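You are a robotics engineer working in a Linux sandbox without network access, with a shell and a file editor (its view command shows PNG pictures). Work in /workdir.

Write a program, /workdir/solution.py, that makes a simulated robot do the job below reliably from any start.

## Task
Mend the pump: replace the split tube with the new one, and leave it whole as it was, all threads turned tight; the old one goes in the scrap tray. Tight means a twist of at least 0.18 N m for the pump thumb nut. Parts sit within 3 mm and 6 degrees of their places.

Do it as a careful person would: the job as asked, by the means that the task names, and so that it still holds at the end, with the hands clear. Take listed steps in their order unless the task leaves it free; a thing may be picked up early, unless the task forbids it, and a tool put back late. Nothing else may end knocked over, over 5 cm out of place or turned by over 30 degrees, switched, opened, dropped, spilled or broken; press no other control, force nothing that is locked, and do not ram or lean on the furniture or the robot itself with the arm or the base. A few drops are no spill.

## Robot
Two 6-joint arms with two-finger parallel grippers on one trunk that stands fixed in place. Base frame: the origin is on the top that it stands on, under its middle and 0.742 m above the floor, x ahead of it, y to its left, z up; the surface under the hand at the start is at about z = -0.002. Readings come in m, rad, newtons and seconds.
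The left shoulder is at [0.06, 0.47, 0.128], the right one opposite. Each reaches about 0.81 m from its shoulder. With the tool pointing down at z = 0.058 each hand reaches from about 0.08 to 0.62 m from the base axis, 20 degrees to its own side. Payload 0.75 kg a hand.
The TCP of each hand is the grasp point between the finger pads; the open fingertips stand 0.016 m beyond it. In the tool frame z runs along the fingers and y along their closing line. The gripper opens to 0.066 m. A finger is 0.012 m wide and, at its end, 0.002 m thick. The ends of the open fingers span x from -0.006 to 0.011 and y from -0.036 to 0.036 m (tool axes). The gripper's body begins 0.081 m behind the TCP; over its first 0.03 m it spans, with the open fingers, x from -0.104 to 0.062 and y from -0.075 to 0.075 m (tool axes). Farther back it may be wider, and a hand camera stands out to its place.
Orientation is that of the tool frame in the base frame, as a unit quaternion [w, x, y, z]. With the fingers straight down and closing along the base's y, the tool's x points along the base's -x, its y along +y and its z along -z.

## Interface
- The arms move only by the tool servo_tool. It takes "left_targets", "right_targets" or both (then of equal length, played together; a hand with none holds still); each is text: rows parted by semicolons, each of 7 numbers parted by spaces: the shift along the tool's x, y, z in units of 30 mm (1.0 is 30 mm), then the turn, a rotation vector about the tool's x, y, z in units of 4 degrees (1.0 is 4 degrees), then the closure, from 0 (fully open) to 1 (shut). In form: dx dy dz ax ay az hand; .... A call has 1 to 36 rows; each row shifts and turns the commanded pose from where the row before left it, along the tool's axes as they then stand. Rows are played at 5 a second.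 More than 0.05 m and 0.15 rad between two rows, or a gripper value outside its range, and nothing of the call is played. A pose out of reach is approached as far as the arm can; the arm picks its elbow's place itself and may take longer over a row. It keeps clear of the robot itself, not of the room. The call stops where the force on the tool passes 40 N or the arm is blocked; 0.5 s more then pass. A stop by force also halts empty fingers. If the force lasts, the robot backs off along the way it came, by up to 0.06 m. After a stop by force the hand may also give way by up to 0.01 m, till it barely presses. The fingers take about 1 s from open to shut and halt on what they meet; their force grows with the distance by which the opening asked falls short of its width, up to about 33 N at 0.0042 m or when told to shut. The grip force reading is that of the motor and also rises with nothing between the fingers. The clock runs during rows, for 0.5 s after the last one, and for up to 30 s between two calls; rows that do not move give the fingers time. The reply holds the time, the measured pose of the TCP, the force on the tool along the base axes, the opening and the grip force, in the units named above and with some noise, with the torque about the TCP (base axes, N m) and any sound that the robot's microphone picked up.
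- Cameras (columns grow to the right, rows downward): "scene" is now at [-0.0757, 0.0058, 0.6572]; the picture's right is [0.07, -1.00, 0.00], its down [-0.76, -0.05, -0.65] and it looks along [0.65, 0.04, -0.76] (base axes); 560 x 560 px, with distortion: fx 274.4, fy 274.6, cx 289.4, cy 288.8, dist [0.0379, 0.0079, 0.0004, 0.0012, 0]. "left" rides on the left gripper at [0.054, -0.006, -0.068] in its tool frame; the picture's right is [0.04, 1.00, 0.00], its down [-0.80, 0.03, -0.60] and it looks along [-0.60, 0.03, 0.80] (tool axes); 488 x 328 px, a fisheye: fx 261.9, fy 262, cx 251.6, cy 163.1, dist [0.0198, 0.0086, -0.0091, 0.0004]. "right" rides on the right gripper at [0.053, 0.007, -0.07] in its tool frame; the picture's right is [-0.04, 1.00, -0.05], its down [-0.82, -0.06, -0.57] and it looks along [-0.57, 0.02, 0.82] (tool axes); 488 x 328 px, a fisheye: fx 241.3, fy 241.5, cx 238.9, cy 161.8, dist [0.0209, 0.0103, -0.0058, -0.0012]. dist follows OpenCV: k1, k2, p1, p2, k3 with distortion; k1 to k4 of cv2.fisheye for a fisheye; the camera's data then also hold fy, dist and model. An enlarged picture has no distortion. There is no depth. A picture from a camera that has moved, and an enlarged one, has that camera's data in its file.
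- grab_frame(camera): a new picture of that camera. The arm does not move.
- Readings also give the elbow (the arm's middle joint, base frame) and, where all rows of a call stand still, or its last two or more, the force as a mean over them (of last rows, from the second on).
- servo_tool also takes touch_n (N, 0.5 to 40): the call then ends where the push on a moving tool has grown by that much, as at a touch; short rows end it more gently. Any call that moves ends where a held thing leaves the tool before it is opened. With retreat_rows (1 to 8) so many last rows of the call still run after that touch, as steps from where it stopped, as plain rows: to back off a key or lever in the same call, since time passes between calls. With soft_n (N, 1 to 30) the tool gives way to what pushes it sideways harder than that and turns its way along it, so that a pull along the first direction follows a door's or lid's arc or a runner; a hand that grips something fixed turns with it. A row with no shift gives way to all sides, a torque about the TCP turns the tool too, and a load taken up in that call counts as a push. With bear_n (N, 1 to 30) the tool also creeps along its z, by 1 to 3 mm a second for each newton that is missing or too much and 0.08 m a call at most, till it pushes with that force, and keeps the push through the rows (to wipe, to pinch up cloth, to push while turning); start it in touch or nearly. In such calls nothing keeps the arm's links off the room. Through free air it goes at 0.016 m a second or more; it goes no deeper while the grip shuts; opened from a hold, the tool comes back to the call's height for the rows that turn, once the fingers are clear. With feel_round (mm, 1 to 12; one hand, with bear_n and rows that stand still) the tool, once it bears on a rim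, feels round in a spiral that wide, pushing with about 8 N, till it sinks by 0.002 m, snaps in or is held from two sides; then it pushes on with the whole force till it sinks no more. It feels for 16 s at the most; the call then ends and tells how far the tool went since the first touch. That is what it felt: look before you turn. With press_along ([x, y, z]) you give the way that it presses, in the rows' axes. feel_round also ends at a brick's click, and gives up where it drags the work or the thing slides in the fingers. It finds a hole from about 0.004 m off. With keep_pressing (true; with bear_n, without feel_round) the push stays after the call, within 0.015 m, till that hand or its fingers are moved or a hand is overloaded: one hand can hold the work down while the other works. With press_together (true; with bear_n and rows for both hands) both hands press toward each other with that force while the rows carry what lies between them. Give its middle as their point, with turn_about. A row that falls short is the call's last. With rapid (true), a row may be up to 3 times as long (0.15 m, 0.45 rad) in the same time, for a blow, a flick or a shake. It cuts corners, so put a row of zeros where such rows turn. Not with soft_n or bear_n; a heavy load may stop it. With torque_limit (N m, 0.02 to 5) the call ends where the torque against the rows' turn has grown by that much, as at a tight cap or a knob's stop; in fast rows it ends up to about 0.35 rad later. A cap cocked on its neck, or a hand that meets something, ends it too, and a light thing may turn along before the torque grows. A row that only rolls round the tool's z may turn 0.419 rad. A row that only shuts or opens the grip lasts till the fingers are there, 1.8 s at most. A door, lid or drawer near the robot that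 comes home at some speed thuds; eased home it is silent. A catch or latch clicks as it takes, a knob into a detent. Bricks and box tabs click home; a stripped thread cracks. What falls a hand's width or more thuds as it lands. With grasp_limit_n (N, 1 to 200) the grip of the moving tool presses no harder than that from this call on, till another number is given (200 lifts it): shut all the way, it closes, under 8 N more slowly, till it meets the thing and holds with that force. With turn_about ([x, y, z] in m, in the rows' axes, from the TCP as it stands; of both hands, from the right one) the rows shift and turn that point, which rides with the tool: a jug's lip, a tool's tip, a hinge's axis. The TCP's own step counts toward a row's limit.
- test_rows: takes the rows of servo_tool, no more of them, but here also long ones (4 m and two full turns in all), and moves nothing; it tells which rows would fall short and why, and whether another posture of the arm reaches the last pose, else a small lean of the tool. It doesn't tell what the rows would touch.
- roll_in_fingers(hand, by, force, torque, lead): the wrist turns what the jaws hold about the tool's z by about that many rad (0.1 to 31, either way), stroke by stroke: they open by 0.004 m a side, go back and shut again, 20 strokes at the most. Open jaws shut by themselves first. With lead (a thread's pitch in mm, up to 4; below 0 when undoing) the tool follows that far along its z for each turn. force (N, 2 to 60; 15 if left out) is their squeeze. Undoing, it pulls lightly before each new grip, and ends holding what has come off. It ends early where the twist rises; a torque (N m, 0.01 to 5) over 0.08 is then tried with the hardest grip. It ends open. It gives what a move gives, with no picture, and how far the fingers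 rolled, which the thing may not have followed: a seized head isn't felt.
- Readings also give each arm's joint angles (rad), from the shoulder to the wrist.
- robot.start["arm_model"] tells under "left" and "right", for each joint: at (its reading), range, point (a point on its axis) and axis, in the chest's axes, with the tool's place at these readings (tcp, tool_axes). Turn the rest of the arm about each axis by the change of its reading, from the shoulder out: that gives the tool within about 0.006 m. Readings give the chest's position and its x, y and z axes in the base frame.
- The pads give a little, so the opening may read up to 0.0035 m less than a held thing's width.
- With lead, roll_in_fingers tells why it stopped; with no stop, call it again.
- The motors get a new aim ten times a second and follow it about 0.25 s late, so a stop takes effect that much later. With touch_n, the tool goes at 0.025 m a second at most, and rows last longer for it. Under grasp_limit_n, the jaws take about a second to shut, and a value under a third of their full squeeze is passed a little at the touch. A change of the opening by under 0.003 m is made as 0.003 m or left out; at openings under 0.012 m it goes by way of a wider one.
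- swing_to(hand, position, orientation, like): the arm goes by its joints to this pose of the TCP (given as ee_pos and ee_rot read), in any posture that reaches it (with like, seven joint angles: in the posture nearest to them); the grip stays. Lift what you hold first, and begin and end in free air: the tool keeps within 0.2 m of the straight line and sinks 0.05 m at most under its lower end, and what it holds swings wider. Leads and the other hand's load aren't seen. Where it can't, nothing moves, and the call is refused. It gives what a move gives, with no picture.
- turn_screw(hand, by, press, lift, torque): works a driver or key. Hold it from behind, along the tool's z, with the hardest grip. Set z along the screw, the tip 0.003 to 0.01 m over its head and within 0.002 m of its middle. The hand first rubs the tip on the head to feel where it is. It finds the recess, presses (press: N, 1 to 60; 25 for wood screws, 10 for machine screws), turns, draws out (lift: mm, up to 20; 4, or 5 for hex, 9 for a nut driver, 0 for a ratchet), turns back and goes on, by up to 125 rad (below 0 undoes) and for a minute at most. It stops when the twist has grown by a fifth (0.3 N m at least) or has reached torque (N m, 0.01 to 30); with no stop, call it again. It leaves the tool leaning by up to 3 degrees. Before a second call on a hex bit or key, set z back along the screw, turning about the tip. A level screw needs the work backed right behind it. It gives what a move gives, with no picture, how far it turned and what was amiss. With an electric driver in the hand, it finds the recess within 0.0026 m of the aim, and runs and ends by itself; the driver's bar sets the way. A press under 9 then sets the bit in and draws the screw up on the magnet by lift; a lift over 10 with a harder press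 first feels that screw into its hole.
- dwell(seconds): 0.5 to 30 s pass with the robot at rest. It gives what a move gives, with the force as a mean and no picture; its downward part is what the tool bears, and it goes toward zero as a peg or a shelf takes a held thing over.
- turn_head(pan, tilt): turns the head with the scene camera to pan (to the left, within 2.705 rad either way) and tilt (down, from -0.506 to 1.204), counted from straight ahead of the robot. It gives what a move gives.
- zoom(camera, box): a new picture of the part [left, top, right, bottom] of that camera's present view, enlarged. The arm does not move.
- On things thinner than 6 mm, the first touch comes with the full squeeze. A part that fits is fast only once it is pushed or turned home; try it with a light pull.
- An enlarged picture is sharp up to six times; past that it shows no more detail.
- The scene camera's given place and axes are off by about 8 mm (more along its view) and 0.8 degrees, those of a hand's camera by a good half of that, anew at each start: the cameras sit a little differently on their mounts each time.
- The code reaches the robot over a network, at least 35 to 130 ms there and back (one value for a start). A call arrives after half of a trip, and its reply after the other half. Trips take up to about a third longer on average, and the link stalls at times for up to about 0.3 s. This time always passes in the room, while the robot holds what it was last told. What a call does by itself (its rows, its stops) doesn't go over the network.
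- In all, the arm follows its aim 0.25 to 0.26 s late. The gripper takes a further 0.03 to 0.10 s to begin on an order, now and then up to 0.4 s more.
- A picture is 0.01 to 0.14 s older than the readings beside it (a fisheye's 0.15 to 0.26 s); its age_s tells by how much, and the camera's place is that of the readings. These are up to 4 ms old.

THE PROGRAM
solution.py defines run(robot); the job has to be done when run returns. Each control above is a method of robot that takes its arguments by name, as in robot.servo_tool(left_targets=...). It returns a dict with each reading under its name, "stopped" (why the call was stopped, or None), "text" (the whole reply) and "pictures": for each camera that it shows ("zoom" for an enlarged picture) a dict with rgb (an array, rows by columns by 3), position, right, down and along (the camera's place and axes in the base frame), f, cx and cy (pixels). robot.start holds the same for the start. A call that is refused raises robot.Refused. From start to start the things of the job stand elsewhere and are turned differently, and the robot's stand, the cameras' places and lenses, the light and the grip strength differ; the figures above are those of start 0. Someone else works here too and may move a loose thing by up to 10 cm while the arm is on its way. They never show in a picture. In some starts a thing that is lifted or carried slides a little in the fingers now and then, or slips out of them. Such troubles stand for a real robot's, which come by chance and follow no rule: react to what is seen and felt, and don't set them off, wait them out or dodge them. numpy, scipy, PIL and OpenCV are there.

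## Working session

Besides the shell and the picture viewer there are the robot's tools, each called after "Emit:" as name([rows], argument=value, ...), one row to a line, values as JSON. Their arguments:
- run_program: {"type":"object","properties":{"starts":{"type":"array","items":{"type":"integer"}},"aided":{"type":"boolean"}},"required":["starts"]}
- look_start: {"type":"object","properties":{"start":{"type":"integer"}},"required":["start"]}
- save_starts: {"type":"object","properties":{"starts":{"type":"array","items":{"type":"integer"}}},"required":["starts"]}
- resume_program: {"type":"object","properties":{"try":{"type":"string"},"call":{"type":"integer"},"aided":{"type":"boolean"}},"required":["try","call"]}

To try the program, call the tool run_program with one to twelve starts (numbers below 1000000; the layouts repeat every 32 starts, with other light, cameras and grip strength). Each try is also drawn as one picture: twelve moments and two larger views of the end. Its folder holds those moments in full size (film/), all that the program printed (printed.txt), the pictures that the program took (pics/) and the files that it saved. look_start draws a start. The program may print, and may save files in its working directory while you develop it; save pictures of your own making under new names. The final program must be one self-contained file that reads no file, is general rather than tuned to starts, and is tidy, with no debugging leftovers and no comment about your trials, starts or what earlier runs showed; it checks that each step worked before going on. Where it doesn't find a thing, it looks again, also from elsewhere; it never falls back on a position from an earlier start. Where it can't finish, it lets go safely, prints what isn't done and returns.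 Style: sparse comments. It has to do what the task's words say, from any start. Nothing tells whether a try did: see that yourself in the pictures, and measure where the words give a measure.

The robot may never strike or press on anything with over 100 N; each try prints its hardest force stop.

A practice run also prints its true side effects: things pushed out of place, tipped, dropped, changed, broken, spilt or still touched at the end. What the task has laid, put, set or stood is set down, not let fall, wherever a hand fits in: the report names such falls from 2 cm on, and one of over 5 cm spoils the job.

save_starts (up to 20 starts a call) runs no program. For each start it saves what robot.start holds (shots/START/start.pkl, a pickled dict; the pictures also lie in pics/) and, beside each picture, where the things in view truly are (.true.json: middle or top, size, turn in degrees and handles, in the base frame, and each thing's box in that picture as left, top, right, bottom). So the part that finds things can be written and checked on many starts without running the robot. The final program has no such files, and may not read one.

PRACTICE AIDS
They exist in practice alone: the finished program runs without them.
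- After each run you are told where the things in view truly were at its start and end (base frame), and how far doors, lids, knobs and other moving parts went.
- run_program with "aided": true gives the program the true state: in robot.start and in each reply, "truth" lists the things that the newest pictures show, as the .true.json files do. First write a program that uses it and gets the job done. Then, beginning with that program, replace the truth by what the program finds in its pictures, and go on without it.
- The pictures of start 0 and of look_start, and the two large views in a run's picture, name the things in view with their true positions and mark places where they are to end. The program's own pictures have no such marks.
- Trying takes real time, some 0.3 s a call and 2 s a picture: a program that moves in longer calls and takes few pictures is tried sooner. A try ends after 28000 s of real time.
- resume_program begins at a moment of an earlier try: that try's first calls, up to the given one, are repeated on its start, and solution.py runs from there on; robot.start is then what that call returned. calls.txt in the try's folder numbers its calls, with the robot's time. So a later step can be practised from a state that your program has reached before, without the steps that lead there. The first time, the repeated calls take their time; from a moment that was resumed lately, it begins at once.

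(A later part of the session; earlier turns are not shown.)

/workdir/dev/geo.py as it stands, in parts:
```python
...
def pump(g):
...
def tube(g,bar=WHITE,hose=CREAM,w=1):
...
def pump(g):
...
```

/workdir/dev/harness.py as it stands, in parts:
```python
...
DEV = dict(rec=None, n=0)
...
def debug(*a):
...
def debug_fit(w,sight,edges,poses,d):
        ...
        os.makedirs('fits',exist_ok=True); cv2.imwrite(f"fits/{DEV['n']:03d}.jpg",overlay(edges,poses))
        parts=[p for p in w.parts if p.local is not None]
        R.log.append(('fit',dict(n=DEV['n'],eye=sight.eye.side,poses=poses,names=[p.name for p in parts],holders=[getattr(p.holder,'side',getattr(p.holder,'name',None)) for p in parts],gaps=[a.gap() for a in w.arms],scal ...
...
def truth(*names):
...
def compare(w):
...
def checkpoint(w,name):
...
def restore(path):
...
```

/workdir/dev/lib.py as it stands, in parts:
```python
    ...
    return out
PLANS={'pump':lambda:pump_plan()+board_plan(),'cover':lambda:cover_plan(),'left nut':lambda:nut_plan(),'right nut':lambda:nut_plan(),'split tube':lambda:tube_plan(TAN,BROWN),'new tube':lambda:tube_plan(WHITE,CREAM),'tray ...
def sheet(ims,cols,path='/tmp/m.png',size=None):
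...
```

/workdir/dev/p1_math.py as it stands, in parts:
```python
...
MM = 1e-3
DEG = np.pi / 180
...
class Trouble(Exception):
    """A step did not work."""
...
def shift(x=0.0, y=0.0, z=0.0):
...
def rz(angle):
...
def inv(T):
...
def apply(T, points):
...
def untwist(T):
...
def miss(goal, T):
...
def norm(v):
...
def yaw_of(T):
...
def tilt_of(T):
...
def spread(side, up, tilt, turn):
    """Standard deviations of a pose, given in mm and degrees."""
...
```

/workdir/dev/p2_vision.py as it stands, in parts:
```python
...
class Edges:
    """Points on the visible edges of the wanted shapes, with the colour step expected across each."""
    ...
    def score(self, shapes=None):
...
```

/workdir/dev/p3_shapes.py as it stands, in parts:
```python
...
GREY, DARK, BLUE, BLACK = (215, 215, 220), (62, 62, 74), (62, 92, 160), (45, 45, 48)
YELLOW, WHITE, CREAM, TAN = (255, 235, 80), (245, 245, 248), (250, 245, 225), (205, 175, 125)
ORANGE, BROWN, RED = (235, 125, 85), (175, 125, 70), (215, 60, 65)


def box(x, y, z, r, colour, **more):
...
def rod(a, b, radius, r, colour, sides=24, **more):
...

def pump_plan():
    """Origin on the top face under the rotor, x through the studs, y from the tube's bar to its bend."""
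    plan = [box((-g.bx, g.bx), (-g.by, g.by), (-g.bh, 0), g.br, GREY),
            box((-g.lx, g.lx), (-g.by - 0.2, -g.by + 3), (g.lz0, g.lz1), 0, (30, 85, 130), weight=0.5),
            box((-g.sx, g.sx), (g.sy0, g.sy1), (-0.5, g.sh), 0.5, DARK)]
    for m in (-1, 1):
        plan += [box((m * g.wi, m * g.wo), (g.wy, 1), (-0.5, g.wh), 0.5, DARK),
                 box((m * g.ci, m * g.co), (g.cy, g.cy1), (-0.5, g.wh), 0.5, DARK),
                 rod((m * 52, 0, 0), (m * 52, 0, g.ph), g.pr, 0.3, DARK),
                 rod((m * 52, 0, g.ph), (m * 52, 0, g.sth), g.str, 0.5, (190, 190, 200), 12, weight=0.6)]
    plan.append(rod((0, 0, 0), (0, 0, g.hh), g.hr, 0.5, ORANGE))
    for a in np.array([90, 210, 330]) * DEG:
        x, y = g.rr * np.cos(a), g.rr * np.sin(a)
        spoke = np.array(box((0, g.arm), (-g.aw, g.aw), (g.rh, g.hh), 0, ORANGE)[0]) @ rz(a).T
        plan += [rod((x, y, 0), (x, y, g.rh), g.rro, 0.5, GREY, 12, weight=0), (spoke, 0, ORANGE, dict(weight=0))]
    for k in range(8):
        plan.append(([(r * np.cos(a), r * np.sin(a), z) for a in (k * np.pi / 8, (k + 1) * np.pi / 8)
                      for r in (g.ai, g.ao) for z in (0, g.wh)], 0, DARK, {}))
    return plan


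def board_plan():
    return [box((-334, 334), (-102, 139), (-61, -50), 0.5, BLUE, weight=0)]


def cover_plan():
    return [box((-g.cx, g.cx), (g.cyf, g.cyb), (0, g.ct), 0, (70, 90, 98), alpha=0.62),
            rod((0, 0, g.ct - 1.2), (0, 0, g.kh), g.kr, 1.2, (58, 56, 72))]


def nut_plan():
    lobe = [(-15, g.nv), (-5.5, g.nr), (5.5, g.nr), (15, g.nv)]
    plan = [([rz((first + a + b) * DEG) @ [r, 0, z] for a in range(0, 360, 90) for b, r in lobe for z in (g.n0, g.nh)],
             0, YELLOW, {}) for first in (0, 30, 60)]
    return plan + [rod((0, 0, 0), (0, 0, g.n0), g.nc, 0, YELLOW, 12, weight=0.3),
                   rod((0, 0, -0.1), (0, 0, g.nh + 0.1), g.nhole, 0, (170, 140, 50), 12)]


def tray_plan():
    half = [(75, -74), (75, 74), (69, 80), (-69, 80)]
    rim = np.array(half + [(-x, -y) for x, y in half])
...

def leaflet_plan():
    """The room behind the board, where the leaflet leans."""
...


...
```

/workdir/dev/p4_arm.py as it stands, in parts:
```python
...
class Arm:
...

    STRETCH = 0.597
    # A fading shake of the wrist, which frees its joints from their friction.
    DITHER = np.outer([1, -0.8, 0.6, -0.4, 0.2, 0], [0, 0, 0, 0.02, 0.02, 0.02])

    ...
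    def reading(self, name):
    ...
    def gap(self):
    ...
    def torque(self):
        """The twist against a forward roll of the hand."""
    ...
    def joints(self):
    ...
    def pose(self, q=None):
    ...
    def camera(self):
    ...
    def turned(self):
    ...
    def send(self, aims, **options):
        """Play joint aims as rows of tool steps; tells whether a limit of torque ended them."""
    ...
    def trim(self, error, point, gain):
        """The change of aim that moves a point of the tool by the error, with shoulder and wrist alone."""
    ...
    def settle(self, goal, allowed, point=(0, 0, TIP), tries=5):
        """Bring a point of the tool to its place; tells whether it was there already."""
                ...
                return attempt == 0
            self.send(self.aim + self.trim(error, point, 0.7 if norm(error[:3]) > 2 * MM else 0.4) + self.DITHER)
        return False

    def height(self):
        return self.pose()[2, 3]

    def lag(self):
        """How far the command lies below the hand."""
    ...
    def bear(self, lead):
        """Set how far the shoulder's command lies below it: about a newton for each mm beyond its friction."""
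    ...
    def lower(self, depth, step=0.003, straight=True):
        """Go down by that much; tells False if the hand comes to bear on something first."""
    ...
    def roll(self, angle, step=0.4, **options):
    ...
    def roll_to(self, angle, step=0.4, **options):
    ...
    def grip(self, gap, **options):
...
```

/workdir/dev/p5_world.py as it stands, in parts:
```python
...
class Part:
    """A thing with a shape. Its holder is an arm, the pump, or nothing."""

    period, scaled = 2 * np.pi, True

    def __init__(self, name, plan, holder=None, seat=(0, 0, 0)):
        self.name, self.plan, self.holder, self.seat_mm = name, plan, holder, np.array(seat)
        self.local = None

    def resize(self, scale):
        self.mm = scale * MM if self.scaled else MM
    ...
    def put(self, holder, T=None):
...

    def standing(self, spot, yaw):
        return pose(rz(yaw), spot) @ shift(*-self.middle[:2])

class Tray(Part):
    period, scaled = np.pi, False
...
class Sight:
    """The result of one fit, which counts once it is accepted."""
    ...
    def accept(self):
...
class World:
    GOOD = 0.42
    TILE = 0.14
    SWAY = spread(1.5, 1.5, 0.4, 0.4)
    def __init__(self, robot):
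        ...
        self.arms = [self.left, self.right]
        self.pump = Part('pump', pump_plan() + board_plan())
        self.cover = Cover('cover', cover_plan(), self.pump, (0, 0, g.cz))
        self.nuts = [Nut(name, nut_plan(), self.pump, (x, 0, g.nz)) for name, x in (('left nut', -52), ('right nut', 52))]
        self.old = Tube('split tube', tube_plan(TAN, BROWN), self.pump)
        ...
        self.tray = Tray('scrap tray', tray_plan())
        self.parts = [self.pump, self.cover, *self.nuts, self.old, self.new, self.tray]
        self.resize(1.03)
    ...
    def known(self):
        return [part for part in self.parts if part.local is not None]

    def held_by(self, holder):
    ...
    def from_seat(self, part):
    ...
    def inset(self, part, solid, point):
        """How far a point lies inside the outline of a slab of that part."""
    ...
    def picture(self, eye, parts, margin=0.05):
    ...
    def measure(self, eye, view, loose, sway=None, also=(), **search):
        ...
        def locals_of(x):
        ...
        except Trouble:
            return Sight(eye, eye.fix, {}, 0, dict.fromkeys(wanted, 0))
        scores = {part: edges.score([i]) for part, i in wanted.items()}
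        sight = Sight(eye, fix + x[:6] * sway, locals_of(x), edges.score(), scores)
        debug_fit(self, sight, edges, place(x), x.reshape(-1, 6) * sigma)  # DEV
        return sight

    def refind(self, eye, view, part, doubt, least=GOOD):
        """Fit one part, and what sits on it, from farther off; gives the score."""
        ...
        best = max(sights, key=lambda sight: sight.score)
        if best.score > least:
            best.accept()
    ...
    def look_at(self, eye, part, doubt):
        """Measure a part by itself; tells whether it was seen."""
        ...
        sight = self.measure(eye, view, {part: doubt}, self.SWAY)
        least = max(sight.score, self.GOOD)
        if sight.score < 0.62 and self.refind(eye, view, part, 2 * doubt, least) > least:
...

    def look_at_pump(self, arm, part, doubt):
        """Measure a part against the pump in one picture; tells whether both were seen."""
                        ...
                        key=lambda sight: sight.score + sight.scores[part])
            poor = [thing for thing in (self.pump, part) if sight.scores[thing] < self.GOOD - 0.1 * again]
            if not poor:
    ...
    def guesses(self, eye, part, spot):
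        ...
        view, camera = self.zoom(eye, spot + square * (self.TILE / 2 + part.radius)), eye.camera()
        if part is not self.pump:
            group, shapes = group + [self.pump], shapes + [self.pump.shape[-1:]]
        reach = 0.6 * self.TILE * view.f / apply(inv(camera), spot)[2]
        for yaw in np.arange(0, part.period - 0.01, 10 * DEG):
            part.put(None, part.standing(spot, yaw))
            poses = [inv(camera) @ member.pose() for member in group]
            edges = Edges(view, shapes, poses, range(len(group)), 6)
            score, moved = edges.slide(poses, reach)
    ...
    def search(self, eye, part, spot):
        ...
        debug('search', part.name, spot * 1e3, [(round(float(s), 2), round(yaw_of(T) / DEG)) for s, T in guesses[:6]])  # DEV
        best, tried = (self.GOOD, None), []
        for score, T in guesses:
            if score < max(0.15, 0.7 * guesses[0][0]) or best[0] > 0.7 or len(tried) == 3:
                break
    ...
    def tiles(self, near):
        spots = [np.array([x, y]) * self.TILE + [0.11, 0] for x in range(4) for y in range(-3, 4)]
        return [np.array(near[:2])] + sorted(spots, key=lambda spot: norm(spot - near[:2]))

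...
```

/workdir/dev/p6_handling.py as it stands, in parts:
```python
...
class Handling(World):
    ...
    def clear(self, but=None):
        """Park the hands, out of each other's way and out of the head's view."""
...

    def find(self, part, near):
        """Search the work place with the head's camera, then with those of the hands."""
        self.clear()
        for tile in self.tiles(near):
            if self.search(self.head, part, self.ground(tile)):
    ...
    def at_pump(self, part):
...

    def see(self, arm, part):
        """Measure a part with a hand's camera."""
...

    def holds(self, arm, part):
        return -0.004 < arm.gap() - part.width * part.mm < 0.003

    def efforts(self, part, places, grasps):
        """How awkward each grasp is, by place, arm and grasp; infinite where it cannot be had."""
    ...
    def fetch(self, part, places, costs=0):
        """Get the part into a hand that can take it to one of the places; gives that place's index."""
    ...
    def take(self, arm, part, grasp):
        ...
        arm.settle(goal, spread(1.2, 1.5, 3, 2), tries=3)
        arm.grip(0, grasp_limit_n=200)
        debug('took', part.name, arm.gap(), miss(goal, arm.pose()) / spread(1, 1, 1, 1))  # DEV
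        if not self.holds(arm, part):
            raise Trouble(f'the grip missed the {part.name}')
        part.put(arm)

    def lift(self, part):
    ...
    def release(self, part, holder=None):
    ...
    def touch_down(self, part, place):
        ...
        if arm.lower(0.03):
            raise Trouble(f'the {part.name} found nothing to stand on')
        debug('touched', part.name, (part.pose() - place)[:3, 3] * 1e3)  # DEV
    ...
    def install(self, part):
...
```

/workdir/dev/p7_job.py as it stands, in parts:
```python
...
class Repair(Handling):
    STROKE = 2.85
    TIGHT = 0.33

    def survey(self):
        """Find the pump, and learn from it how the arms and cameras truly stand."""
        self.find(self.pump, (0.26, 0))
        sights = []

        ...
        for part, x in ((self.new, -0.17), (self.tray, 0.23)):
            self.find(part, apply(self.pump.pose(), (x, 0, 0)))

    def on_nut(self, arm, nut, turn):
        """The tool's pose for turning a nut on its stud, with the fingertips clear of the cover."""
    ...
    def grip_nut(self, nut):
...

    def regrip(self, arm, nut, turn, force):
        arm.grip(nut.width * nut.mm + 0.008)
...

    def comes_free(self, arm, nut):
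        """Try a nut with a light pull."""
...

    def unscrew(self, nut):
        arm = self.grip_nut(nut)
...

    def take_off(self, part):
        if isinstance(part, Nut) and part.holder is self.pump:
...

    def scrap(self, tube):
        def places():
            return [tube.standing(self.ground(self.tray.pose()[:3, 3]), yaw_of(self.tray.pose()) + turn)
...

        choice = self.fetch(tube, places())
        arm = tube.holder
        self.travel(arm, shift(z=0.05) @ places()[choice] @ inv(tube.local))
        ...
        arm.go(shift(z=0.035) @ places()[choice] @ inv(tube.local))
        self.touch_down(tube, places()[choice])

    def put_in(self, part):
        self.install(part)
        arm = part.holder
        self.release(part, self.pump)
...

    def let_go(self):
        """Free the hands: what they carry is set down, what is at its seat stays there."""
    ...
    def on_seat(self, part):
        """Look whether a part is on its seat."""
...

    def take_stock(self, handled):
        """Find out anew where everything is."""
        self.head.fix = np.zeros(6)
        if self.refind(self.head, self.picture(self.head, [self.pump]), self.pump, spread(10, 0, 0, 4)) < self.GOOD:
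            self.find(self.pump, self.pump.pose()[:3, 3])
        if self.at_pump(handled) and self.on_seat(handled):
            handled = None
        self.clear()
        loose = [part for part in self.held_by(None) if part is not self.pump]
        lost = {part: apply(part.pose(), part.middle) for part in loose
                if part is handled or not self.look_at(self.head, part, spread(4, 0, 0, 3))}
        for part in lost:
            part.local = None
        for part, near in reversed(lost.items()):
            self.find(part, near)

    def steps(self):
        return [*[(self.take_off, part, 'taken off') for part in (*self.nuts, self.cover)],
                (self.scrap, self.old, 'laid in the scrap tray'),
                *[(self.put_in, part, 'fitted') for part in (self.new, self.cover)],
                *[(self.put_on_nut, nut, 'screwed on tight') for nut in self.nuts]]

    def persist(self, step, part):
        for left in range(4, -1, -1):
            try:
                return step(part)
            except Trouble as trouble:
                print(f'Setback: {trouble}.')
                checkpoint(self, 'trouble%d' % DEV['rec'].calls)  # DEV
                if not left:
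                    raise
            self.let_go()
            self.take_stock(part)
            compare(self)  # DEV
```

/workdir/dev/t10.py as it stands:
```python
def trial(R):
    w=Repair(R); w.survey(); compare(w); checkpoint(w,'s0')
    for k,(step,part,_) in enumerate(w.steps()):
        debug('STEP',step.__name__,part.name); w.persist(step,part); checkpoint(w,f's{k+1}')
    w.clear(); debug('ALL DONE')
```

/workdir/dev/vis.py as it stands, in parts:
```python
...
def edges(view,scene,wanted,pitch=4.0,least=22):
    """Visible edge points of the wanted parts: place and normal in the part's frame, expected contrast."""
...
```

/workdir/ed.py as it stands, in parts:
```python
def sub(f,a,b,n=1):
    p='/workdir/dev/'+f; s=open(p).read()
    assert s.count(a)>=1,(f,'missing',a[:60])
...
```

```bash
cd /workdir && cp -r dev old/dev_019 && cat > /tmp/e.py <<'P'
from ed import *
between(S,'def pump_plan():','def leaflet_plan():','''def pump_plan():
    """Origin on the top face under the rotor, x through the studs, y from the tube's bar to its bend."""
    plan = [box((-64.9, 64.9), (-60.05, 60.05), (-50.5, 0), 3, GREY),
            box((-62.5, 62.5), (-60.25, -57), (-22.5, -2.2), 0, (30, 85, 130), weight=0.5),
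            box((-18.5, 18.5), (-59.3, -56.3), (-0.5, 8.5), 0.5, DARK)]
    for m in (-1, 1):
        plan += [box((m * 35.9, m * 46.3), (-42.6, 1), (-0.5, 18.4), 0.5, DARK),
                 box((m * 40.6, m * 46.3), (-59.3, -42.6), (-0.5, 18.4), 0.5, DARK),
                 rod((m * STUD, 0, 0), (m * STUD, 0, 18), 8.3, 0.3, DARK),
                 rod((m * STUD, 0, 18), (m * STUD, 0, 37.4), 2.7, 0.5, (190, 190, 200), 12, weight=0.6)]
    plan.append(rod((0, 0, 0), (0, 0, 16.35), 11.15, 0.5, ORANGE))
    for a in np.array([90, 210, 330]) * DEG:
        x, y = 16.5 * np.cos(a), 16.5 * np.sin(a)
        spoke = np.array(box((0, 17), (-3, 3), (14, 16.35), 0, ORANGE)[0]) @ rz(a).T
        plan += [rod((x, y, 0), (x, y, 14), 7, 0.5, GREY, 12, weight=0), (spoke, 0, ORANGE, dict(weight=0))]
    for k in range(8):
        plan.append(([(r * np.cos(a), r * np.sin(a), z) for a in (k * np.pi / 8, (k + 1) * np.pi / 8)
                      for r in (36.2, 43.7) for z in (0, 18.4)], 0, DARK, {}))
    return plan


def board_plan():
    return [box((-334, 334), (-102, 139), (-61, -50), 0.5, BLUE, weight=0)]


def cover_plan():
    return [box((-63.1, 63.1), (-47.3, 46.2), (0, 4.5), 0, (70, 90, 98), alpha=0.62),
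            rod((0, 0, 3.3), (0, 0, 18.8), 11, 1.2, (58, 56, 72))]


def nut_plan():
    lobe = [(-15, 12.2), (-5.5, 13), (5.5, 13), (15, 12.2)]
    plan = [([rz((first + a + b) * DEG) @ [r, 0, z] for a in range(0, 360, 90) for b, r in lobe for z in (4, 13.4)],
             0, YELLOW, {}) for first in (0, 30, 60)]
    return plan + [rod((0, 0, 0), (0, 0, 4), 8, 0, YELLOW, 12, weight=0.3),
                   rod((0, 0, -0.1), (0, 0, 13.5), 3.2, 0, (170, 140, 50), 12)]


def tray_plan():
    half = [(75, -73), (75, 73), (68, 80), (-68, 80)]
    rim = np.array(half + [(-x, -y) for x, y in half])
    floor = [(*0.95 * corner, z) for corner in rim for z in (0, 4)]
    section = ((0.92, 0), (0.95, 0), (1, 24.5), (0.96, 24.5))
    walls = [[(*k * corner, z) for corner in ends for k, z in section] for ends in zip(rim, np.roll(rim, 1, 0))]
    return [(points, 0, RED, dict(shade=0)) for points in [floor] + walls]


def tube_plan(bar, hose):
    plan = [box((-39.75, 39.75), (-55.8, -42.9), (0, 17.3), 0.8, bar),
            box((-14.7, 14.7), (-55.8, -49.6), (16.5, 31.15), 0.8, bar)]
    bend = [(30.6 * np.cos(a), 30.6 * np.sin(a), 4.6) for a in np.arange(9) * np.pi / 8]
    path = [(30.6, -42.9, 4.6)] + bend + [(-30.6, -42.9, 4.6)]
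    plan += [rod(a, b, 4.5, 0, hose, 12) for a, b in zip(path, path[1:])]
    return plan + [rod((x, -55.8, 7.3), (x, -70.6, 7.3), 3.6, 0.5, bar, 12) for x in (-30.6, 30.6)]


''')
sub(S,'''(215, 60, 65)
''','''(215, 60, 65)
STUD = 52
''')
sub(W,'(0, 0, g.cz)','(0, 0, 18.6)')
sub(W,'''(x, 0, g.nz)) for name, x in (('left nut', -52), ('right nut', 52))]''','''(x, 0, 23)) for name, x in (('left nut', -STUD), ('right nut', STUD))]''')
sub(W,'[self.pump, self.cover, *self.nuts, self.old, self.new, self.tray]','[self.pump, self.tray, self.cover, *self.nuts, self.old, self.new]')
sub(W,'Its holder is an arm, the pump, or nothing.','Its holder is an arm, the pump, the tray or nothing.')
sub(W,'''    period, scaled = 2 * np.pi, True

''','''    period, scaled, good = 2 * np.pi, True, 0.52

''')
sub(W,'''        self.local = None

    def resize''','''        self.local, self.last_yaw = None, 0

    def resize''')
sub(W,'''    def standing(self, spot, yaw):''','''    def forget(self):
        """Give up the part's pose; gives the place where it was."""
        T, self.holder, self.local = self.pose(), None, None
        self.last_yaw = yaw_of(T)
        return apply(T, self.middle)

    def standing(self, spot, yaw):''')
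sub(W,'''class Tray(Part):''','''class Pump(Part):
    good = 0.42


class Tray(Part):''')
sub(W,"Part('pump', pump","Pump('pump', pump")
sub(W,"    GOOD = 0.42\n","")
sub(W,'''        return [part for part in self.parts if part.local is not None]''','''        lost = [part for part in self.parts if part.local is None]
        return [part for part in self.parts if part not in lost and part.holder not in lost]''')
sub(W,'''        scores = {part: edges.score([i]) for part, i in wanted.items()}
        sight = Sight(eye, fix + x[:6] * sway, locals_of(x), edges.score(), scores)
''','''        scores = {part: edges.score([wanted[part]] + [wanted[p] for p in also if p.holder is part]) for part in loose}
        strain = 0.02 * max(np.abs(x[:6]).max() - 3, 0)
        sight = Sight(eye, fix + x[:6] * sway, locals_of(x), edges.score() - strain, scores)
''')
sub(W,"dict.fromkeys(wanted, 0)","dict.fromkeys(loose, 0)")
sub(W,"def refind(self, eye, view, part, doubt, least=GOOD):","def refind(self, eye, view, part, doubt, least=0):")
sub(W,"        if best.score > least:","        if best.score > max(least, part.good):")
between(W,"        least = max(sight.score, self.GOOD)","    def look_at_pump",'''        least = max(sight.score, part.good)
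        if sight.score < 0.7 and self.refind(eye, view, part, 2 * doubt, least) > least:
            return True
        if sight.score > part.good:
            sight.accept()
        return sight.score > part.good

''')
sub(W,"sight.scores[thing] < self.GOOD - 0.1 * again]","sight.scores[thing] < 0.5 - 0.12 * again]")
sub(W,'''        if part is not self.pump:
            group, shapes = group + [self.pump], shapes + [self.pump.shape[-1:]]
''','''        wanted = range(len(group))
        for ground, shape in ((self.pump, self.pump.shape[-1:]), (self.tray, self.tray.shape)):
            if ground is not part and ground.local is not None:
                group, shapes = group + [ground], shapes + [shape]
''')
sub(W,"for yaw in np.arange(0, part.period - 0.01, 10 * DEG):","for yaw in part.last_yaw + np.arange(0, part.period - 0.01, 10 * DEG) - part.period / 2:")
sub(W,"Edges(view, shapes, poses, range(len(group)), 6)","Edges(view, shapes, poses, wanted, 6)")
sub(W,"best, tried = (self.GOOD, None), []","best, tried = (part.good, None), []")
sub(W,"best[0] > 0.7 or","best[0] > 0.78 or")
sub(J,"self.GOOD","self.pump.good",0)

# arm
sub(A,'''            self.send(self.aim + self.trim(error, point, 0.7 if norm(error[:3]) > 2 * MM else 0.4) + self.DITHER)
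''','''            aim = self.aim.copy()
            if error[2] > allowed[2]:
                aim[1] = min(aim[1], self.joints()[1] - self.SAG)
            self.send(aim + self.trim(error, point, 0.7 if norm(error[:3]) > 2 * MM else 0.4) + self.DITHER)
''')
sub(A,"    STRETCH = 0.597\n","    STRETCH = 0.597\n    SAG = 0.008\n")
sub(A,'''    def height(self):
        return self.pose()[2, 3]
''','''    def relax(self):
        self.send([self.joints()])

    def height(self):
        return self.pose()[2, 3]
''')
# handling
sub(H,'''    def efforts(self''','''    def pinch(self, arm, part, force=200):
        """Shut the jaws just far enough for their full force, so that they cannot shoot the part out."""
        arm.grip(part.width * part.mm - 0.0055, grasp_limit_n=force)
        if not self.holds(arm, part):
            raise Trouble(f'the grip missed the {part.name}')

    def efforts(self''')
between(H,"        arm.grip(0, grasp_limit_n=200)\n        debug('took'","        part.put(arm)\n",'''        self.pinch(arm, part)
        debug('took', part.name, arm.gap(), arm.reading('grasp_force'), miss(goal, arm.pose()) / spread(1, 1, 1, 1))  # DEV
''')
# job
between(J,"    def regrip(","    def comes_free",'''    def regrip(self, arm, nut, turn, force=200):
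        def error():
            return self.on_nut(arm, nut, 0)[2, 3] - arm.height()

        def centre():
            arm.settle(self.on_nut(arm, nut, arm.turned()), spread(1, 1.2, 3, 30), tries=3 + 3 * (error() > 2 * MM))

        arm.grip(nut.width * nut.mm + 0.008)
        self.see(arm, nut)
        if error() > 2 * MM:
            centre()
        caught = error() > 3 * MM or arm.roll_to(turn, torque_limit=0.1)
        if not caught:
            centre()
        if caught or error() > 3 * MM:
            raise Trouble('the fingers do not get clear of the cover')
        self.pinch(arm, nut, force)
        debug('regrip', arm.gap() * 1e3, arm.reading('grasp_force'), 'height', self.height(nut) * 1e3, 'in tool', (inv(arm.pose()) @ nut.pose())[:3, 3] * 1e3, 'lead', (arm.aim - arm.joints()) * 1e3)  # DEV

''')
between(J,"    def unscrew(","    def take_off(",'''    def loosen(self, arm, nut):
        """Begin slowly, as a jerk throws a tight nut out of the jaws."""
        for _ in range(3):
            arm.roll(-0.45, 0.025)
            debug('loosened', arm.torque())  # DEV
            if arm.torque() > -0.22:
                return
            self.regrip(arm, nut, 0)

    def unscrew(self, nut):
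        arm = self.grip_nut(nut)
        nut.put(self.pump)
        self.loosen(arm, nut)
        for _ in range(16):
            before = self.height(nut)
            arm.roll_to(-self.STROKE, grasp_limit_n=12)
            self.see(arm, nut)
            height = self.height(nut)
            debug('height', height * 1e3); truth('pump thumb nut')  # DEV
            if (height > 7.5 * MM or 4 * MM < height < before + 0.35 * MM) and self.comes_free(arm, nut):
                self.pinch(arm, nut)
                return self.lift(nut)
            self.regrip(arm, nut, self.STROKE, 12)
        raise Trouble(f'the {nut.name} does not come off')

    def tighten(self, arm, nut):
        """Turn in short strokes from fresh grips; tells whether the nut bore the full twist twice."""
        borne = 0
        for attempt in range(6):
            self.regrip(arm, nut, 0.1 * attempt - 0.4)
            if arm.roll(0.3, 0.012, torque_limit=self.TIGHT):
                debug('tight after', (arm.turned() - 0.1 * attempt + 0.4 - arm.chain.sense * arm.offsets[5]) / DEG); truth('pump thumb nut')  # DEV
                arm.roll(0.04, 0.02)
                borne += 1
            debug('tighten', arm.torque()); truth('pump thumb nut')  # DEV
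            if borne == 2:
                break
        return borne > 0

    def screw_down(self, arm, nut):
        for _ in range(18):
            height = self.height(nut)
            if height > 4.5 * MM:
                arm.bear(0.004)
            stiff = arm.roll_to(self.STROKE, 0.4 if height > 3.2 * MM else 0.08, torque_limit=0.07)
            debug('stroke', stiff, arm.turned(), 'twist', arm.torque(), 'lag', arm.lag() * 1e3); truth('pump thumb nut')  # DEV
            if stiff and height > 3.2 * MM:
                arm.roll_to(-self.STROKE, 0.2)
            elif stiff and self.tighten(arm, nut):
                return
            if height > 4.5 * MM:
                arm.bear(-0.003)
            self.regrip(arm, nut, -self.STROKE)
        raise Trouble(f'the {nut.name} does not get tight')

''')
sub(J,"TIGHT = 0.33","TIGHT = 0.22")
sub(J,'''        self.touch_down(tube, places()[choice])
''','''        self.touch_down(tube, places()[choice])
        if not self.in_tray(tube):
            raise Trouble(f'the {tube.name} missed the tray')
        tube.put(self.tray)
''')
sub(J,'''    def scrap(self, tube):
''','''    def in_tray(self, part):
        return (self.inset(self.tray, self.tray.shape[0], apply(part.pose(), part.corners)) > 0).all()

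    def scrap(self, tube):
''')
sub(J,'''        choice = self.fetch(tube, places())
''','''        if tube.holder is None and self.in_tray(tube):
            return tube.put(self.tray)
        choice = self.fetch(tube, places())
''')
between(J,"    def put_in(","    def let_go(",'''    def leave_seated(self, part):
        arm = part.holder
        self.release(part, self.pump)
        self.see(arm, part)
        T = self.from_seat(part)
        debug('seated', part.name, untwist(T) / spread(1, 1, 1, 1))  # DEV
        if norm(T[:3, 3]) > 2.7 * MM or tilt_of(T) > 4 * DEG:
            raise Trouble(f'the {part.name} does not sit right')

    def put_in(self, part):
        self.install(part)
        self.leave_seated(part)

    def put_on_nut(self, nut):
        if nut.holder is self.pump:
            arm = self.grip_nut(nut)
        else:
            self.install(nut)
            arm = nut.holder
            arm.relax()
        nut.put(self.pump)
        checkpoint(self, 'on_' + nut.name)  # DEV
        self.screw_down(arm, nut)
        nut.put(arm)
        self.leave_seated(nut)

''')
between(J,"        lost = {part: apply","    def steps(",'''        lost = [part for part in loose if part is handled or not self.look_at(self.head, part, spread(4, 0, 0, 3))]
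        for part, near in [(part, part.forget()) for part in lost]:
            self.find(part, near)

''')
P
PYTHONPATH=. python3 /tmp/e.py && sed -i 's/parts=\[p for p in w.parts if p.local is not None\]/parts=w.known()/' dev/harness.py && sed -i "s/'tray':lambda/'scrap tray':lambda/" dev/lib.py && grep -n "GOOD\| g\.[a-z]" dev/p[1-7]*.py | grep -v "g\.\(max\|sum\)"; python3 dev/build.py dev/t10.py
```

```text
(no output)
```

```bash
cd /workdir && cat > /tmp/e.py <<'P'
from ed import *
sub(J,"torque_limit=self.TIGHT):","torque_limit=self.TIGHT - 0.006 * attempt):")
sub(J,"TIGHT = 0.22","TIGHT = 0.225")
sub(W,"self.local, self.last_yaw = None, 0","self.local, self.expected = None, np.eye(4)")
between(W,"    def forget(self):","    def standing(",'''    def forget(self):
        if self.local is not None:
            self.expected, self.holder, self.local = self.pose() @ shift(*self.middle), None, None

''')
sub(W,"part.last_yaw +","yaw_of(part.expected) +")
sub(H,'''    def find(self, part, near):
        """Search the work place with the head's camera, then with those of the hands."""
        self.clear()
        for tile in self.tiles(near):''','''    def find(self, part):
        """Search the work place with the head's camera, then with those of the hands."""
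        self.clear()
        part.forget()
        tiles = self.tiles(part.expected[:2, 3])
        for tile in tiles:''')
sub(H,"for tile in self.tiles(near):","for tile in tiles:")
sub(W,"[np.array(near[:2])] + sorted(spots, key=lambda spot: norm(spot - near[:2]))","[near] + sorted(spots, key=lambda spot: norm(spot - near))")
sub(J,"        self.find(self.pump, (0.26, 0))\n","        self.pump.expected = shift(0.26)\n        self.find(self.pump)\n")
sub(J,"            self.find(part, apply(self.pump.pose(), (x, 0, 0)))\n","            part.expected = self.pump.pose() @ shift(x)\n            self.find(part)\n")
between(H,"    def see(self","    def holds(",'''    def sees(self, arm, part):
        """Measure a part with a hand's camera."""
        held = part.holder is arm
        if held and not self.holds(arm, part):
            raise Trouble(f'the {part.name} slipped out')
        if part.holder is self.pump:
            doubt = spread(0.4, 1, 0.3, 0.5)
        else:
            doubt = spread(0.8, 0.8, 1.2, 1.2) if held else spread(5, 0.2, 0.2, 2.5)
        if isinstance(part, Nut):
            doubt[5] = 8 * DEG
        return (self.look_at_pump if self.at_pump(part) else self.look_at)(arm, part, doubt)

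    def see(self, arm, part):
        if not self.sees(arm, part):
            raise Trouble(f'the {part.name} is not where it was')

''')
between(H,"        self.see(arm, part)\n        self.touch_down(part, place)","            raise Trouble(f'the {part.name} found",'''        self.touch_down(part, place, 0.006 if self.sees(arm, part) else 0.025)

    def touch_down(self, part, place, margin=0.006):
        arm = part.holder
        arm.go(shift(z=margin) @ place @ inv(part.local), step=0.01)
        if arm.lower(margin + 0.025):
''')
between(J,"    def take_stock(",None,'''    def take_stock(self, handled):
        """Find out anew where everything is."""
        pump, self.head.fix = self.pump, np.zeros(6)
        if pump.local is None or self.refind(self.head, self.picture(self.head, [pump]), pump, spread(10, 0, 0, 4)) < pump.good:
            self.find(pump)
        if handled.local is None or not (self.at_pump(handled) and self.on_seat(handled)):
            handled.forget()
        self.clear()
        for part in self.held_by(None)[1:]:
            if part.local is not None and not self.look_at(self.head, part, spread(4, 0, 0, 3)):
                part.forget()
        for part in self.parts:
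            if part.local is None:
                self.find(part)

    def persist(self, step, *part):
        """Do a step, starting it anew after a setback; tells whether it got done."""
        for attempt in range(6 if part else 2):
            try:
                if attempt and part:
                    self.let_go()
                    self.take_stock(*part)
                    compare(self)  # DEV
                step(*part)
                return True
            except Trouble as trouble:
                print(f'Setback: {trouble}.')
                checkpoint(self, 'trouble%d' % DEV['rec'].calls)  # DEV
        return False

    def steps(self):
        return [*[(self.take_off, part, 'taken off') for part in (*self.nuts, self.cover)],
                (self.scrap, self.old, 'laid in the scrap tray'),
                *[(self.put_in, part, 'fitted') for part in (self.new, self.cover)],
                *[(self.put_on_nut, nut, 'screwed on tight') for nut in self.nuts]]


def run(robot):
    repair = Repair(robot)
    going = repair.persist(repair.survey)
    for step, part, state in repair.steps():
        going = going and repair.persist(step, part)
        print(f'The {part.name} is {state}.' if going else f'Not done: the {part.name} is not {state}.')
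    if not repair.persist(repair.let_go):
        print('Not done: the hands are not clear.')
''')
P
PYTHONPATH=. python3 /tmp/e.py; cat > dev/t10.py <<'P'
def trial(R):
    w=Repair(R); ok=w.persist(w.survey); compare(w); checkpoint(w,'s0')
    for k,(step,part,_) in enumerate(w.steps()):
        if ok: debug('STEP',step.__name__,part.name); ok=w.persist(step,part); checkpoint(w,f's{k+1}')
    w.persist(w.let_go); debug('ALL DONE' if ok else 'GAVE UP')
P
cat > dev/t11.py <<'P'
def trial(R):
    w=restore(CK); ok=True
    for k,(step,part,_) in list(enumerate(w.steps()))[FIRST:LAST]:
        if ok: debug('STEP',step.__name__,part.name); ok=w.persist(step,part); checkpoint(w,f's{k+1}')
    w.persist(w.let_go); debug('ALL DONE' if ok else 'GAVE UP')
P
python3 dev/build.py dev/t10.py; python3 -m pyflakes solution.py 2>&1 | head; nproc; df -h /workdir | tail -1; du -sh runs
```

```text
python3.13: No module named pyflakes
2
/dev/vda        252G  4.9G   77G   6% /
3.0G	runs
```

Emit:
run_program(starts=[33,36,40], aided=true)

```text
start 33: the program ran to its end; ended at 1198 s after 673 calls; force stops 0; side effects: none; picture: runs/023_start33/film.png
truly, at the start (base frame, m): pump rotor middle [0.316, 0.015, 0.067], turned -96.0 degrees; new tube middle [0.41, 0.138, 0.023], turned 27.0 degrees; pump cover middle [0.311, 0.016, 0.087], turned -96.0 degrees; pump thumb nut middle [0.318, 0.067, 0.089], turned -96.0 degrees; pump thumb nut middle [0.306, -0.036, 0.09], turned -5.0 degrees; split tube middle [0.295, 0.017, 0.074], turned -96.0 degrees; scrap tray top [0.299, -0.236, 0.012], turned 79.0 degrees; detergent pump middle [0.312, 0.016, 0.052], turned -96.0 degrees; scrap tray middle [0.299, -0.236, 0.02], turned 79.0 degrees; detergent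 pump board middle [0.33, 0.013, 0.008], turned -96.0 degrees; detergent pump leaflet middle [0.581, -0.022, 0.129], turned -96.0 degrees
truly, at the end (base frame, m): pump rotor middle [0.316, 0.015, 0.067], turned -97.0 degrees; new tube middle [0.296, 0.017, 0.074], turned -97.0 degrees; pump cover middle [0.312, 0.016, 0.087], turned -97.0 degrees; pump thumb nut middle [0.318, 0.067, 0.089], turned -129.0 degrees; pump thumb nut middle [0.306, -0.036, 0.089], turned -67.0 degrees; split tube middle [0.303, -0.231, 0.027], turned -101.0 degrees; scrap tray top [0.3, -0.235, 0.012], turned 79.0 degrees; scrap tray middle [0.3, -0.235, 0.02], turned 79.0 degrees; detergent pump middle [0.312, 0.015, 0.052], turned -97.0 degrees; detergent pump board middle [0.33, 0.013, 0.008], turned -96.0 degrees
[673 1198s] ALL DONE
[673 1198s] real time 1744 cpu 50

start 36: the program ran to its end; ended at 1158 s after 643 calls; force stops 0; side effects: none; picture: runs/023_start36/film.png
truly, at the start (base frame, m): pump rotor middle [0.285, -0.057, 0.07], turned -95.0 degrees; new tube middle [0.348, 0.08, 0.025], turned 103.0 degrees; pump cover middle [0.281, -0.057, 0.09], turned -95.0 degrees; pump thumb nut middle [0.286, -0.005, 0.092], turned -95.0 degrees; pump thumb nut middle [0.277, -0.109, 0.092], turned -95.0 degrees; split tube middle [0.264, -0.055, 0.077], turned -95.0 degrees; scrap tray top [0.255, -0.309, 0.014], turned 86.0 degrees; detergent pump middle [0.281, -0.057, 0.055], turned -95.0 degrees; detergent pump board middle [0.3, -0.058, 0.01], turned -95.0 degrees; detergent pump leaflet middle [0.564, -0.041, 0.131], turned -95.0 degrees; scrap tray middle [0.255, -0.309, 0.022], turned 86.0 degrees
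truly, at the end (base frame, m): pump rotor middle [0.286, -0.058, 0.07], turned -95.0 degrees; new tube middle [0.265, -0.056, 0.077], turned -95.0 degrees; pump cover middle [0.282, -0.056, 0.09], turned -95.0 degrees; pump thumb nut middle [0.286, -0.005, 0.092], turned -162.0 degrees; pump thumb nut middle [0.277, -0.109, 0.092], turned -46.0 degrees; split tube middle [0.26, -0.304, 0.029], turned -94.0 degrees; scrap tray top [0.256, -0.309, 0.014], turned 86.0 degrees; scrap tray middle [0.256, -0.309, 0.022], turned 86.0 degrees; detergent pump middle [0.281, -0.057, 0.055], turned -95.0 degrees; detergent pump board middle [0.3, -0.059, 0.01], turned -95.0 degrees; detergent pump leaflet middle [0.564, -0.041, 0.131], turned -95.0 degrees
[643 1158s] ALL DONE
[643 1158s] real time 1708 cpu 51

start 40: the program ran to its end; ended at 1097 s after 606 calls; force stops 0; side effects: none; picture: runs/023_start40/film.png
truly, at the start (base frame, m): pump rotor middle [0.252, -0.014, 0.071], turned -76.0 degrees; new tube middle [0.215, 0.101, 0.024], turned 115.0 degrees; pump cover middle [0.248, -0.016, 0.092], turned -76.0 degrees; pump thumb nut middle [0.235, 0.038, 0.095], turned 78.0 degrees; pump thumb nut middle [0.261, -0.069, 0.096], turned 140.0 degrees; split tube middle [0.231, -0.02, 0.078], turned -76.0 degrees; scrap tray top [0.32, -0.274, 0.012], turned 99.0 degrees; detergent pump middle [0.248, -0.015, 0.055], turned -76.0 degrees; detergent pump board middle [0.267, -0.011, 0.008], turned -76.0 degrees; detergent pump leaflet middle [0.54, -0.026, 0.129], turned -76.0 degrees; scrap tray middle [0.32, -0.274, 0.021], turned 99.0 degrees
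truly, at the end (base frame, m): pump rotor middle [0.253, -0.013, 0.071], turned -76.0 degrees; new tube middle [0.23, -0.018, 0.078], turned -76.0 degrees; pump cover middle [0.249, -0.014, 0.092], turned -76.0 degrees; pump thumb nut middle [0.236, 0.039, 0.094], turned 137.0 degrees; pump thumb nut middle [0.262, -0.068, 0.094], turned 163.0 degrees; split tube middle [0.322, -0.272, 0.028], turned -171.0 degrees; scrap tray top [0.321, -0.274, 0.012], turned 99.0 degrees; scrap tray middle [0.321, -0.274, 0.021], turned 99.0 degrees; detergent pump middle [0.249, -0.015, 0.055], turned -76.0 degrees; detergent pump board middle [0.267, -0.011, 0.008], turned -76.0 degrees; detergent pump leaflet middle [0.54, -0.026, 0.129], turned -76.0 degrees
[606 1097s] ALL DONE
[606 1097s] real time 1571 cpu 42
```

```bash
cd /workdir && cat > tg.py <<'P'
import pickle,numpy as np,sys
# compact story of each tightening
for run in sys.argv[1:]:
    L=[x for x in pickle.load(open(f'/workdir/runs/{run}/log.pkl','rb')) if x[0]!='fit']; out=[]; p=None; last=0
    for i,(n,k,r) in enumerate(L):
        if n!='servo_tool': continue
        s='left' if 'left_targets' in k else 'right'; lim=k.get('torque_limit',0)
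        def yaw(r):
            tcp=np.array(r[s+'_ee_pos']); ts=[t for t in r.get('truth',[]) if t['name']=='pump thumb nut']
            return min(ts,key=lambda t:np.linalg.norm(tcp-t['centre']))['yaw'] if ts else 0
        if p and (lim>0.15 or lim and r['stopped'] or pl>0.15 and p['stopped']):
            if i-last>40: out.append('\n  '+s)
            last=i
            out.append('%s%s h%.0f n%.0f'%('nudge T%.2f'%r[s+'_torque'][2] if not lim else '|%.3f'%lim,'!' if r['stopped'] else '',abs(np.degrees(r[s+'_joint angles'][6]-p[s+'_joint angles'][6])),(yaw(p)-yaw(r)+20)%360-20))
        p,pl=r,lim
    print(run,*out)
P
python3 tg.py 023_start{33,36,40}; grep -h Setback runs/023*/debug.txt; W=130 ./d 023_start36 'STEP|regrip|stroke|loosened|seated|lifted' | sed -n '1,14p;28,50p'
```

```text
023_start33 
  left |0.070! h56 n53 |0.225 h16 n1 |0.219 h16 n1 |0.213 h16 n1 |0.207 h16 n1 |0.201! h16 n1 nudge T0.32 h1 n0 |0.195! h12 n1 nudge T0.34 h1 n0 
  right |0.070! h126 n125 |0.225! h11 n4 nudge T0.42 h1 n0 |0.219! h3 n0 nudge T0.39 h1 n0
023_start36 
  right |0.070! h143 n144 |0.225! h12 n12 nudge T0.41 h1 n0 |0.219! h1 n1 nudge T0.39 h1 n1 
  right |0.070! h109 n109 |0.225 h17 n16 |0.219! h1 n1 nudge T0.34 h1 n1 |0.213! h1 n0 nudge T0.35 h1 n0
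023_start40 
  left |0.070! h76 n76 |0.225 h17 n12 |0.219! h12 n1 nudge T0.34 h1 n0 |0.213! h6 n1 nudge T0.40 h1 n0 
  right |0.070! h142 n141 |0.225 h17 n11 |0.219! h5 n4 nudge T0.43 h1 n1 |0.213! h1 n0 nudge T0.41 h1 n1
Setback: the new tube is not where it was.
[32 43s] STEP take_off left nut
[42 66s] loosened -0.105
[51 81s] regrip 25.200 10.000 height 0.221 in tool [-1.2 -0.4 20.3] lead [3.3 -19.6 0.2 4.2 1.6 2]
[57 93s] regrip 25.600 9.600 height 0.867 in tool [-0.4 -0.1 20.2] lead [3.1 -17.9 -0.9 4.1 -1.6 1.1]
[64 108s] regrip 25.300 9.800 height 1.582 in tool [-0.4 -0.3 21.2] lead [2.2 -15.2 0.8 4.7 -3 1.4]
[70 120s] regrip 25.300 9.800 height 2.434 in tool [-0.7 -0.6 20.3] lead [1.1 -15.4 0.8 7.2 -2.4 3.2]
[78 135s] regrip 25.000 10.000 height 3.270 in tool [-0.5 -0.8 18.6] lead [2.5 -17.6 -3.3 4.4 -1.8 3.1]
[86 150s] regrip 25.600 9.900 height 4.051 in tool [-0.7 -0.7 20.4] lead [1 -15.7 3.3 7.2 -3.6 0.2]
[92 161s] regrip 25.300 9.500 height 4.887 in tool [-1.2 -0.5 18.6] lead [1.6 -15.3 -0.2 5.9 1.7 6.9]
[101 179s] regrip 25.200 9.200 height 5.248 in tool [1.6 -0.7 17.3] lead [1.3 -15.7 -6.1 6.4 -2.5 7.7]
[108 194s] regrip 25.300 9.800 height 5.453 in tool [0.8 -0.1 18.6] lead [-0.2 -16 -2.8 4.9 -6.7 8.5]
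[115 202s] lifted 13.353 lag -12.814
[133 222s] STEP take_off right nut
[140 238s] loosened -0.082
[412 628s] seated cover [-1.6 0.4 -0.6 0 0.2 0.1]
[412 628s] STEP put_on_nut left nut
[459 690s] stroke False 2.926 twist 0.141 lag 4.793
[467 705s] regrip 24.800 32.500 height 4.464 in tool [0.6 0.5 17.7] lead [-1.8 -12.4 9.8 3.7 -1.6 -0.4]
[468 710s] stroke False 2.921 twist 0.150 lag -3.651
[476 728s] regrip 24.800 31.900 height 3.605 in tool [-0.1 0 18.5] lead [-0.6 -23 14.1 3.7 -6.2 0.6]
[477 732s] stroke False 2.921 twist 0.043 lag -7.415
[482 743s] regrip 25.000 31.600 height 2.705 in tool [0.4 0.4 19.7] lead [-1.4 -23.3 14.3 3.1 -3.1 1.9]
[484 760s] stroke False 2.933 twist 0.155 lag -7.803
[488 769s] regrip 24.800 31.800 height 1.773 in tool [0.2 0.2 21.1] lead [-1.5 -22.4 14.7 3.9 -4.8 -5.6]
[490 786s] stroke False 2.938 twist 0.097 lag -7.497
[497 801s] regrip 24.800 31.600 height 0.905 in tool [0.6 0.4 21.8] lead [-1.5 -9.4 11.3 3.8 -1 -9.4]
[499 820s] stroke False 2.936 twist 0.128 lag -2.072
[506 834s] regrip 24.900 31.500 height 0.078 in tool [0.5 0.3 22.8] lead [-0.1 -10.1 16.4 3.6 -8.3 -9.6]
[508 852s] stroke False 2.937 twist 0.166 lag -0.973
[512 860s] regrip 25.000 31.500 height -0.768 in tool [0.5 0.2 22.3] lead [0.1 -10.6 13.5 3.9 -3.8 -9]
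[513 869s] stroke True -0.253 twist -0.244 lag 0.000
[520 879s] regrip 24.900 31.900 height -0.937 in tool [-0.5 -0.3 22.9] lead [-0.1 3.7 -1.5 -0.3 3.5 6.7]
[529 898s] regrip 24.800 32.100 height -1.000 in tool [-0.9 -0.6 23.3] lead [0.2 3.1 2.2 -0.9 -4.2 11.1]
[536 905s] seated left nut [-0.4 0.2 -0.9 -0.2 -0.9 98.3]
[536 905s] STEP put_on_nut right nut
[566 945s] stroke False 2.911 twist 0.091 lag 3.247
[572 955s] regrip 24.800 31.500 height 4.807 in tool [0.4 0.2 20.3] lead [0.5 -4.1 -4.8 -4.1 7.1 11]
```

```bash
cd /workdir && for s in 33 40; do W=112 ./d 023_start$s 'STEP|regrip|stroke True|tighten|seated' | awk '/stroke True/{f=1} /STEP/{f=0} f' | sed 's/ lead.*//'; done; grep -l Setback runs/023*/debug.txt;  W=200 ./d 023_start33 | grep -B6 Setback; W=200 ./d 023_start40 | grep -B6 Setback
```

```text
[486 794s] stroke True 0.947 twist -0.242 lag 0.000
[490 799s] regrip 24.800 27.100 height 0.363 in tool [0 0.2 20.7]
[491 808s] tighten 0.269
[495 812s] regrip 24.800 24.500 height 0.001 in tool [-0.7 -0.4 21]
[496 820s] tighten 0.289
[502 828s] regrip 24.600 19.900 height -0.136 in tool [-0.4 0.1 21.1]
[503 837s] tighten 0.271
[507 841s] regrip 24.600 19.800 height -0.206 in tool [0.5 -0.4 20.9]
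[508 849s] tighten 0.240
[512 853s] regrip 24.400 19.700 height -0.339 in tool [-0.1 0.2 21.4]
[514 863s] tighten 0.318
[518 867s] regrip 24.600 20.100 height -0.355 in tool [-0.7 -0.3 21.2]
[520 876s] tighten 0.338
[525 880s] seated left nut [0.2 0 -0.3 -0.3 0.6 -136.8]
[648 1155s] stroke True 2.188 twist -0.322 lag 0.000
[655 1166s] regrip 24.600 20.300 height -0.089 in tool [0.5 -0.3 20.8]
[657 1175s] tighten 0.421
[664 1185s] regrip 24.600 19.700 height -0.368 in tool [-1.6 0.3 20]
[666 1189s] tighten 0.392
[671 1193s] seated right nut [-0.2 0 -0.4 0.1 -2.1 164.2]
[433 734s] stroke True -1.680 twist -0.172 lag 0.000
[437 739s] regrip 26.300 31.500 height 0.152 in tool [-0.4 -0.2 21.6]
[438 749s] tighten 0.422
[442 754s] regrip 26.400 31.700 height -0.364 in tool [-0.2 -0.4 22]
[444 763s] tighten 0.349
[448 767s] regrip 26.300 32.300 height -0.479 in tool [0.2 -0.1 22.2]
[450 774s] tighten 0.399
[455 778s] seated left nut [-0.1 0 -0.5 -0.1 0.4 -161.8]
[573 1042s] stroke True -0.358 twist -0.269 lag 0.000
[580 1052s] regrip 26.400 31.800 height 0.451 in tool [-0.5 0.1 21.7]
[581 1059s] tighten 0.324
[588 1070s] regrip 26.400 31.700 height 0.305 in tool [-0.2 -0.1 21.8]
[590 1075s] tighten 0.426
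[597 1085s] regrip 26.400 31.800 height 0.206 in tool [0.4 -0.1 21.6]
[599 1088s] tighten 0.400
[604 1093s] seated right nut [-0.1 -0.5 0.3 -1.7 1.5 164.7]
runs/023_start33/debug.txt
[257 411s] CHECKPOINT s4
[257 411s] STEP put_in new tube
[257 411s] plan new tube left cost 1.327 grasp 0 to [311.9 16.8 63.3]
[260 417s] fit 116 left 0.94 cam [-0.1 -0.1 2.1 0.6 0.5 0] new tube 0.94 [1.4 0.5 0 -0.2 0 0]
[262 420s] fit 117 left 0.01 cam [-0.1 -0.3 -0.2 0 0 0] new tube 0.01 [2 2.3 0 0 0 0.5]
[262 420s] fit 118 left 0.10 cam [0 0 -0.1 0 0 0] new tube 0.10 [23.7 -12.2 0 0 0 -4.6]
Setback: the new tube is not where it was.
```

```bash
cd /workdir && for s in 33 36 40; do W=100 ./d 023_start$s calibrated | tail -1; done; python3 mv.py 023_start33; python3 - <<'P'
import pickle,numpy as np
for run in ('023_start33','023_start36'):
  L=[x for x in pickle.load(open(f'/workdir/runs/{run}/log.pkl','rb')) if x[0]!='fit']; out=[]
  for i,(n,k,r) in enumerate(L):
    if n=='servo_tool' and k.get('grasp_limit_n')==200:
        s='left' if 'left_targets' in k else 'right'; c=float(k[s+'_targets'].split()[-1]); nx=[x[2] for x in L[i+1:i+3] if x[0]=='servo_tool'][0]
        out.append('%s %.1f/%.1f %.0f>%.0f'%(s[0],(1-c)*66,r[s+'_finger_gap']*1e3,r[s+'_grasp_force'],nx[s+'_grasp_force']))
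  print(run,'; '.join(out[::2]))
P
```

```text
[26 38s] calibrated 0.990 [-0.1 -0.1 -0.4 -0.9 1.2 1.2] [-0.4 -0.3 -0.5 1.3 0.2 -3.2] [311.9 16.5 63
[26 40s] calibrated 1.000 [-0.1 0.1 -0.2 0.2 0.7 -2.6] [0.8 0 -0.2 -2.2 0 4.7] [280.7 -57.4 64.1] re
[25 39s] calibrated 1.047 [-0.6 -0.3 -0.2 0.7 1.6 8.5] [0.8 0 -0.3 -1 -0.3 0] [246.2 -14.2 66.9] res
023_start33 ['261 new tube [-3, 65, 0] dyaw 1 tilt 0']
023_start33 l 20.2/24.8 20>20; r 20.2/24.6 20>20; l 16.3/21.2 25>25; l 0.4/5.2 33>33; l 20.2/24.6 22>22; l 20.2/24.8 26>26; l 20.2/24.6 20>20; l 20.2/24.8 25>25; l 20.2/24.8 27>19; l 20.2/24.6 20>20; l 20.2/24.4 20>21; r 20.2/24.6 20>20; r 20.2/25.2 26>26; r 20.2/24.8 26>20; r 20.2/25.0 24>20; r 20.2/24.6 20>20
023_start36 r 20.5/24.8 32>32; r 20.5/24.6 32>32; r 16.5/21.3 32>32; l 0.5/5.4 33>33; r 20.5/24.8 32>32; r 20.5/24.8 32>31; r 20.5/24.8 32>32; r 20.5/24.9 32>32; r 20.5/24.9 32>32; r 20.5/24.8 32>32; r 20.5/24.9 31>32; r 20.5/24.8 32>32; r 20.5/24.8 31>31; r 20.5/24.8 32>32; r 20.5/24.8 32>32
```

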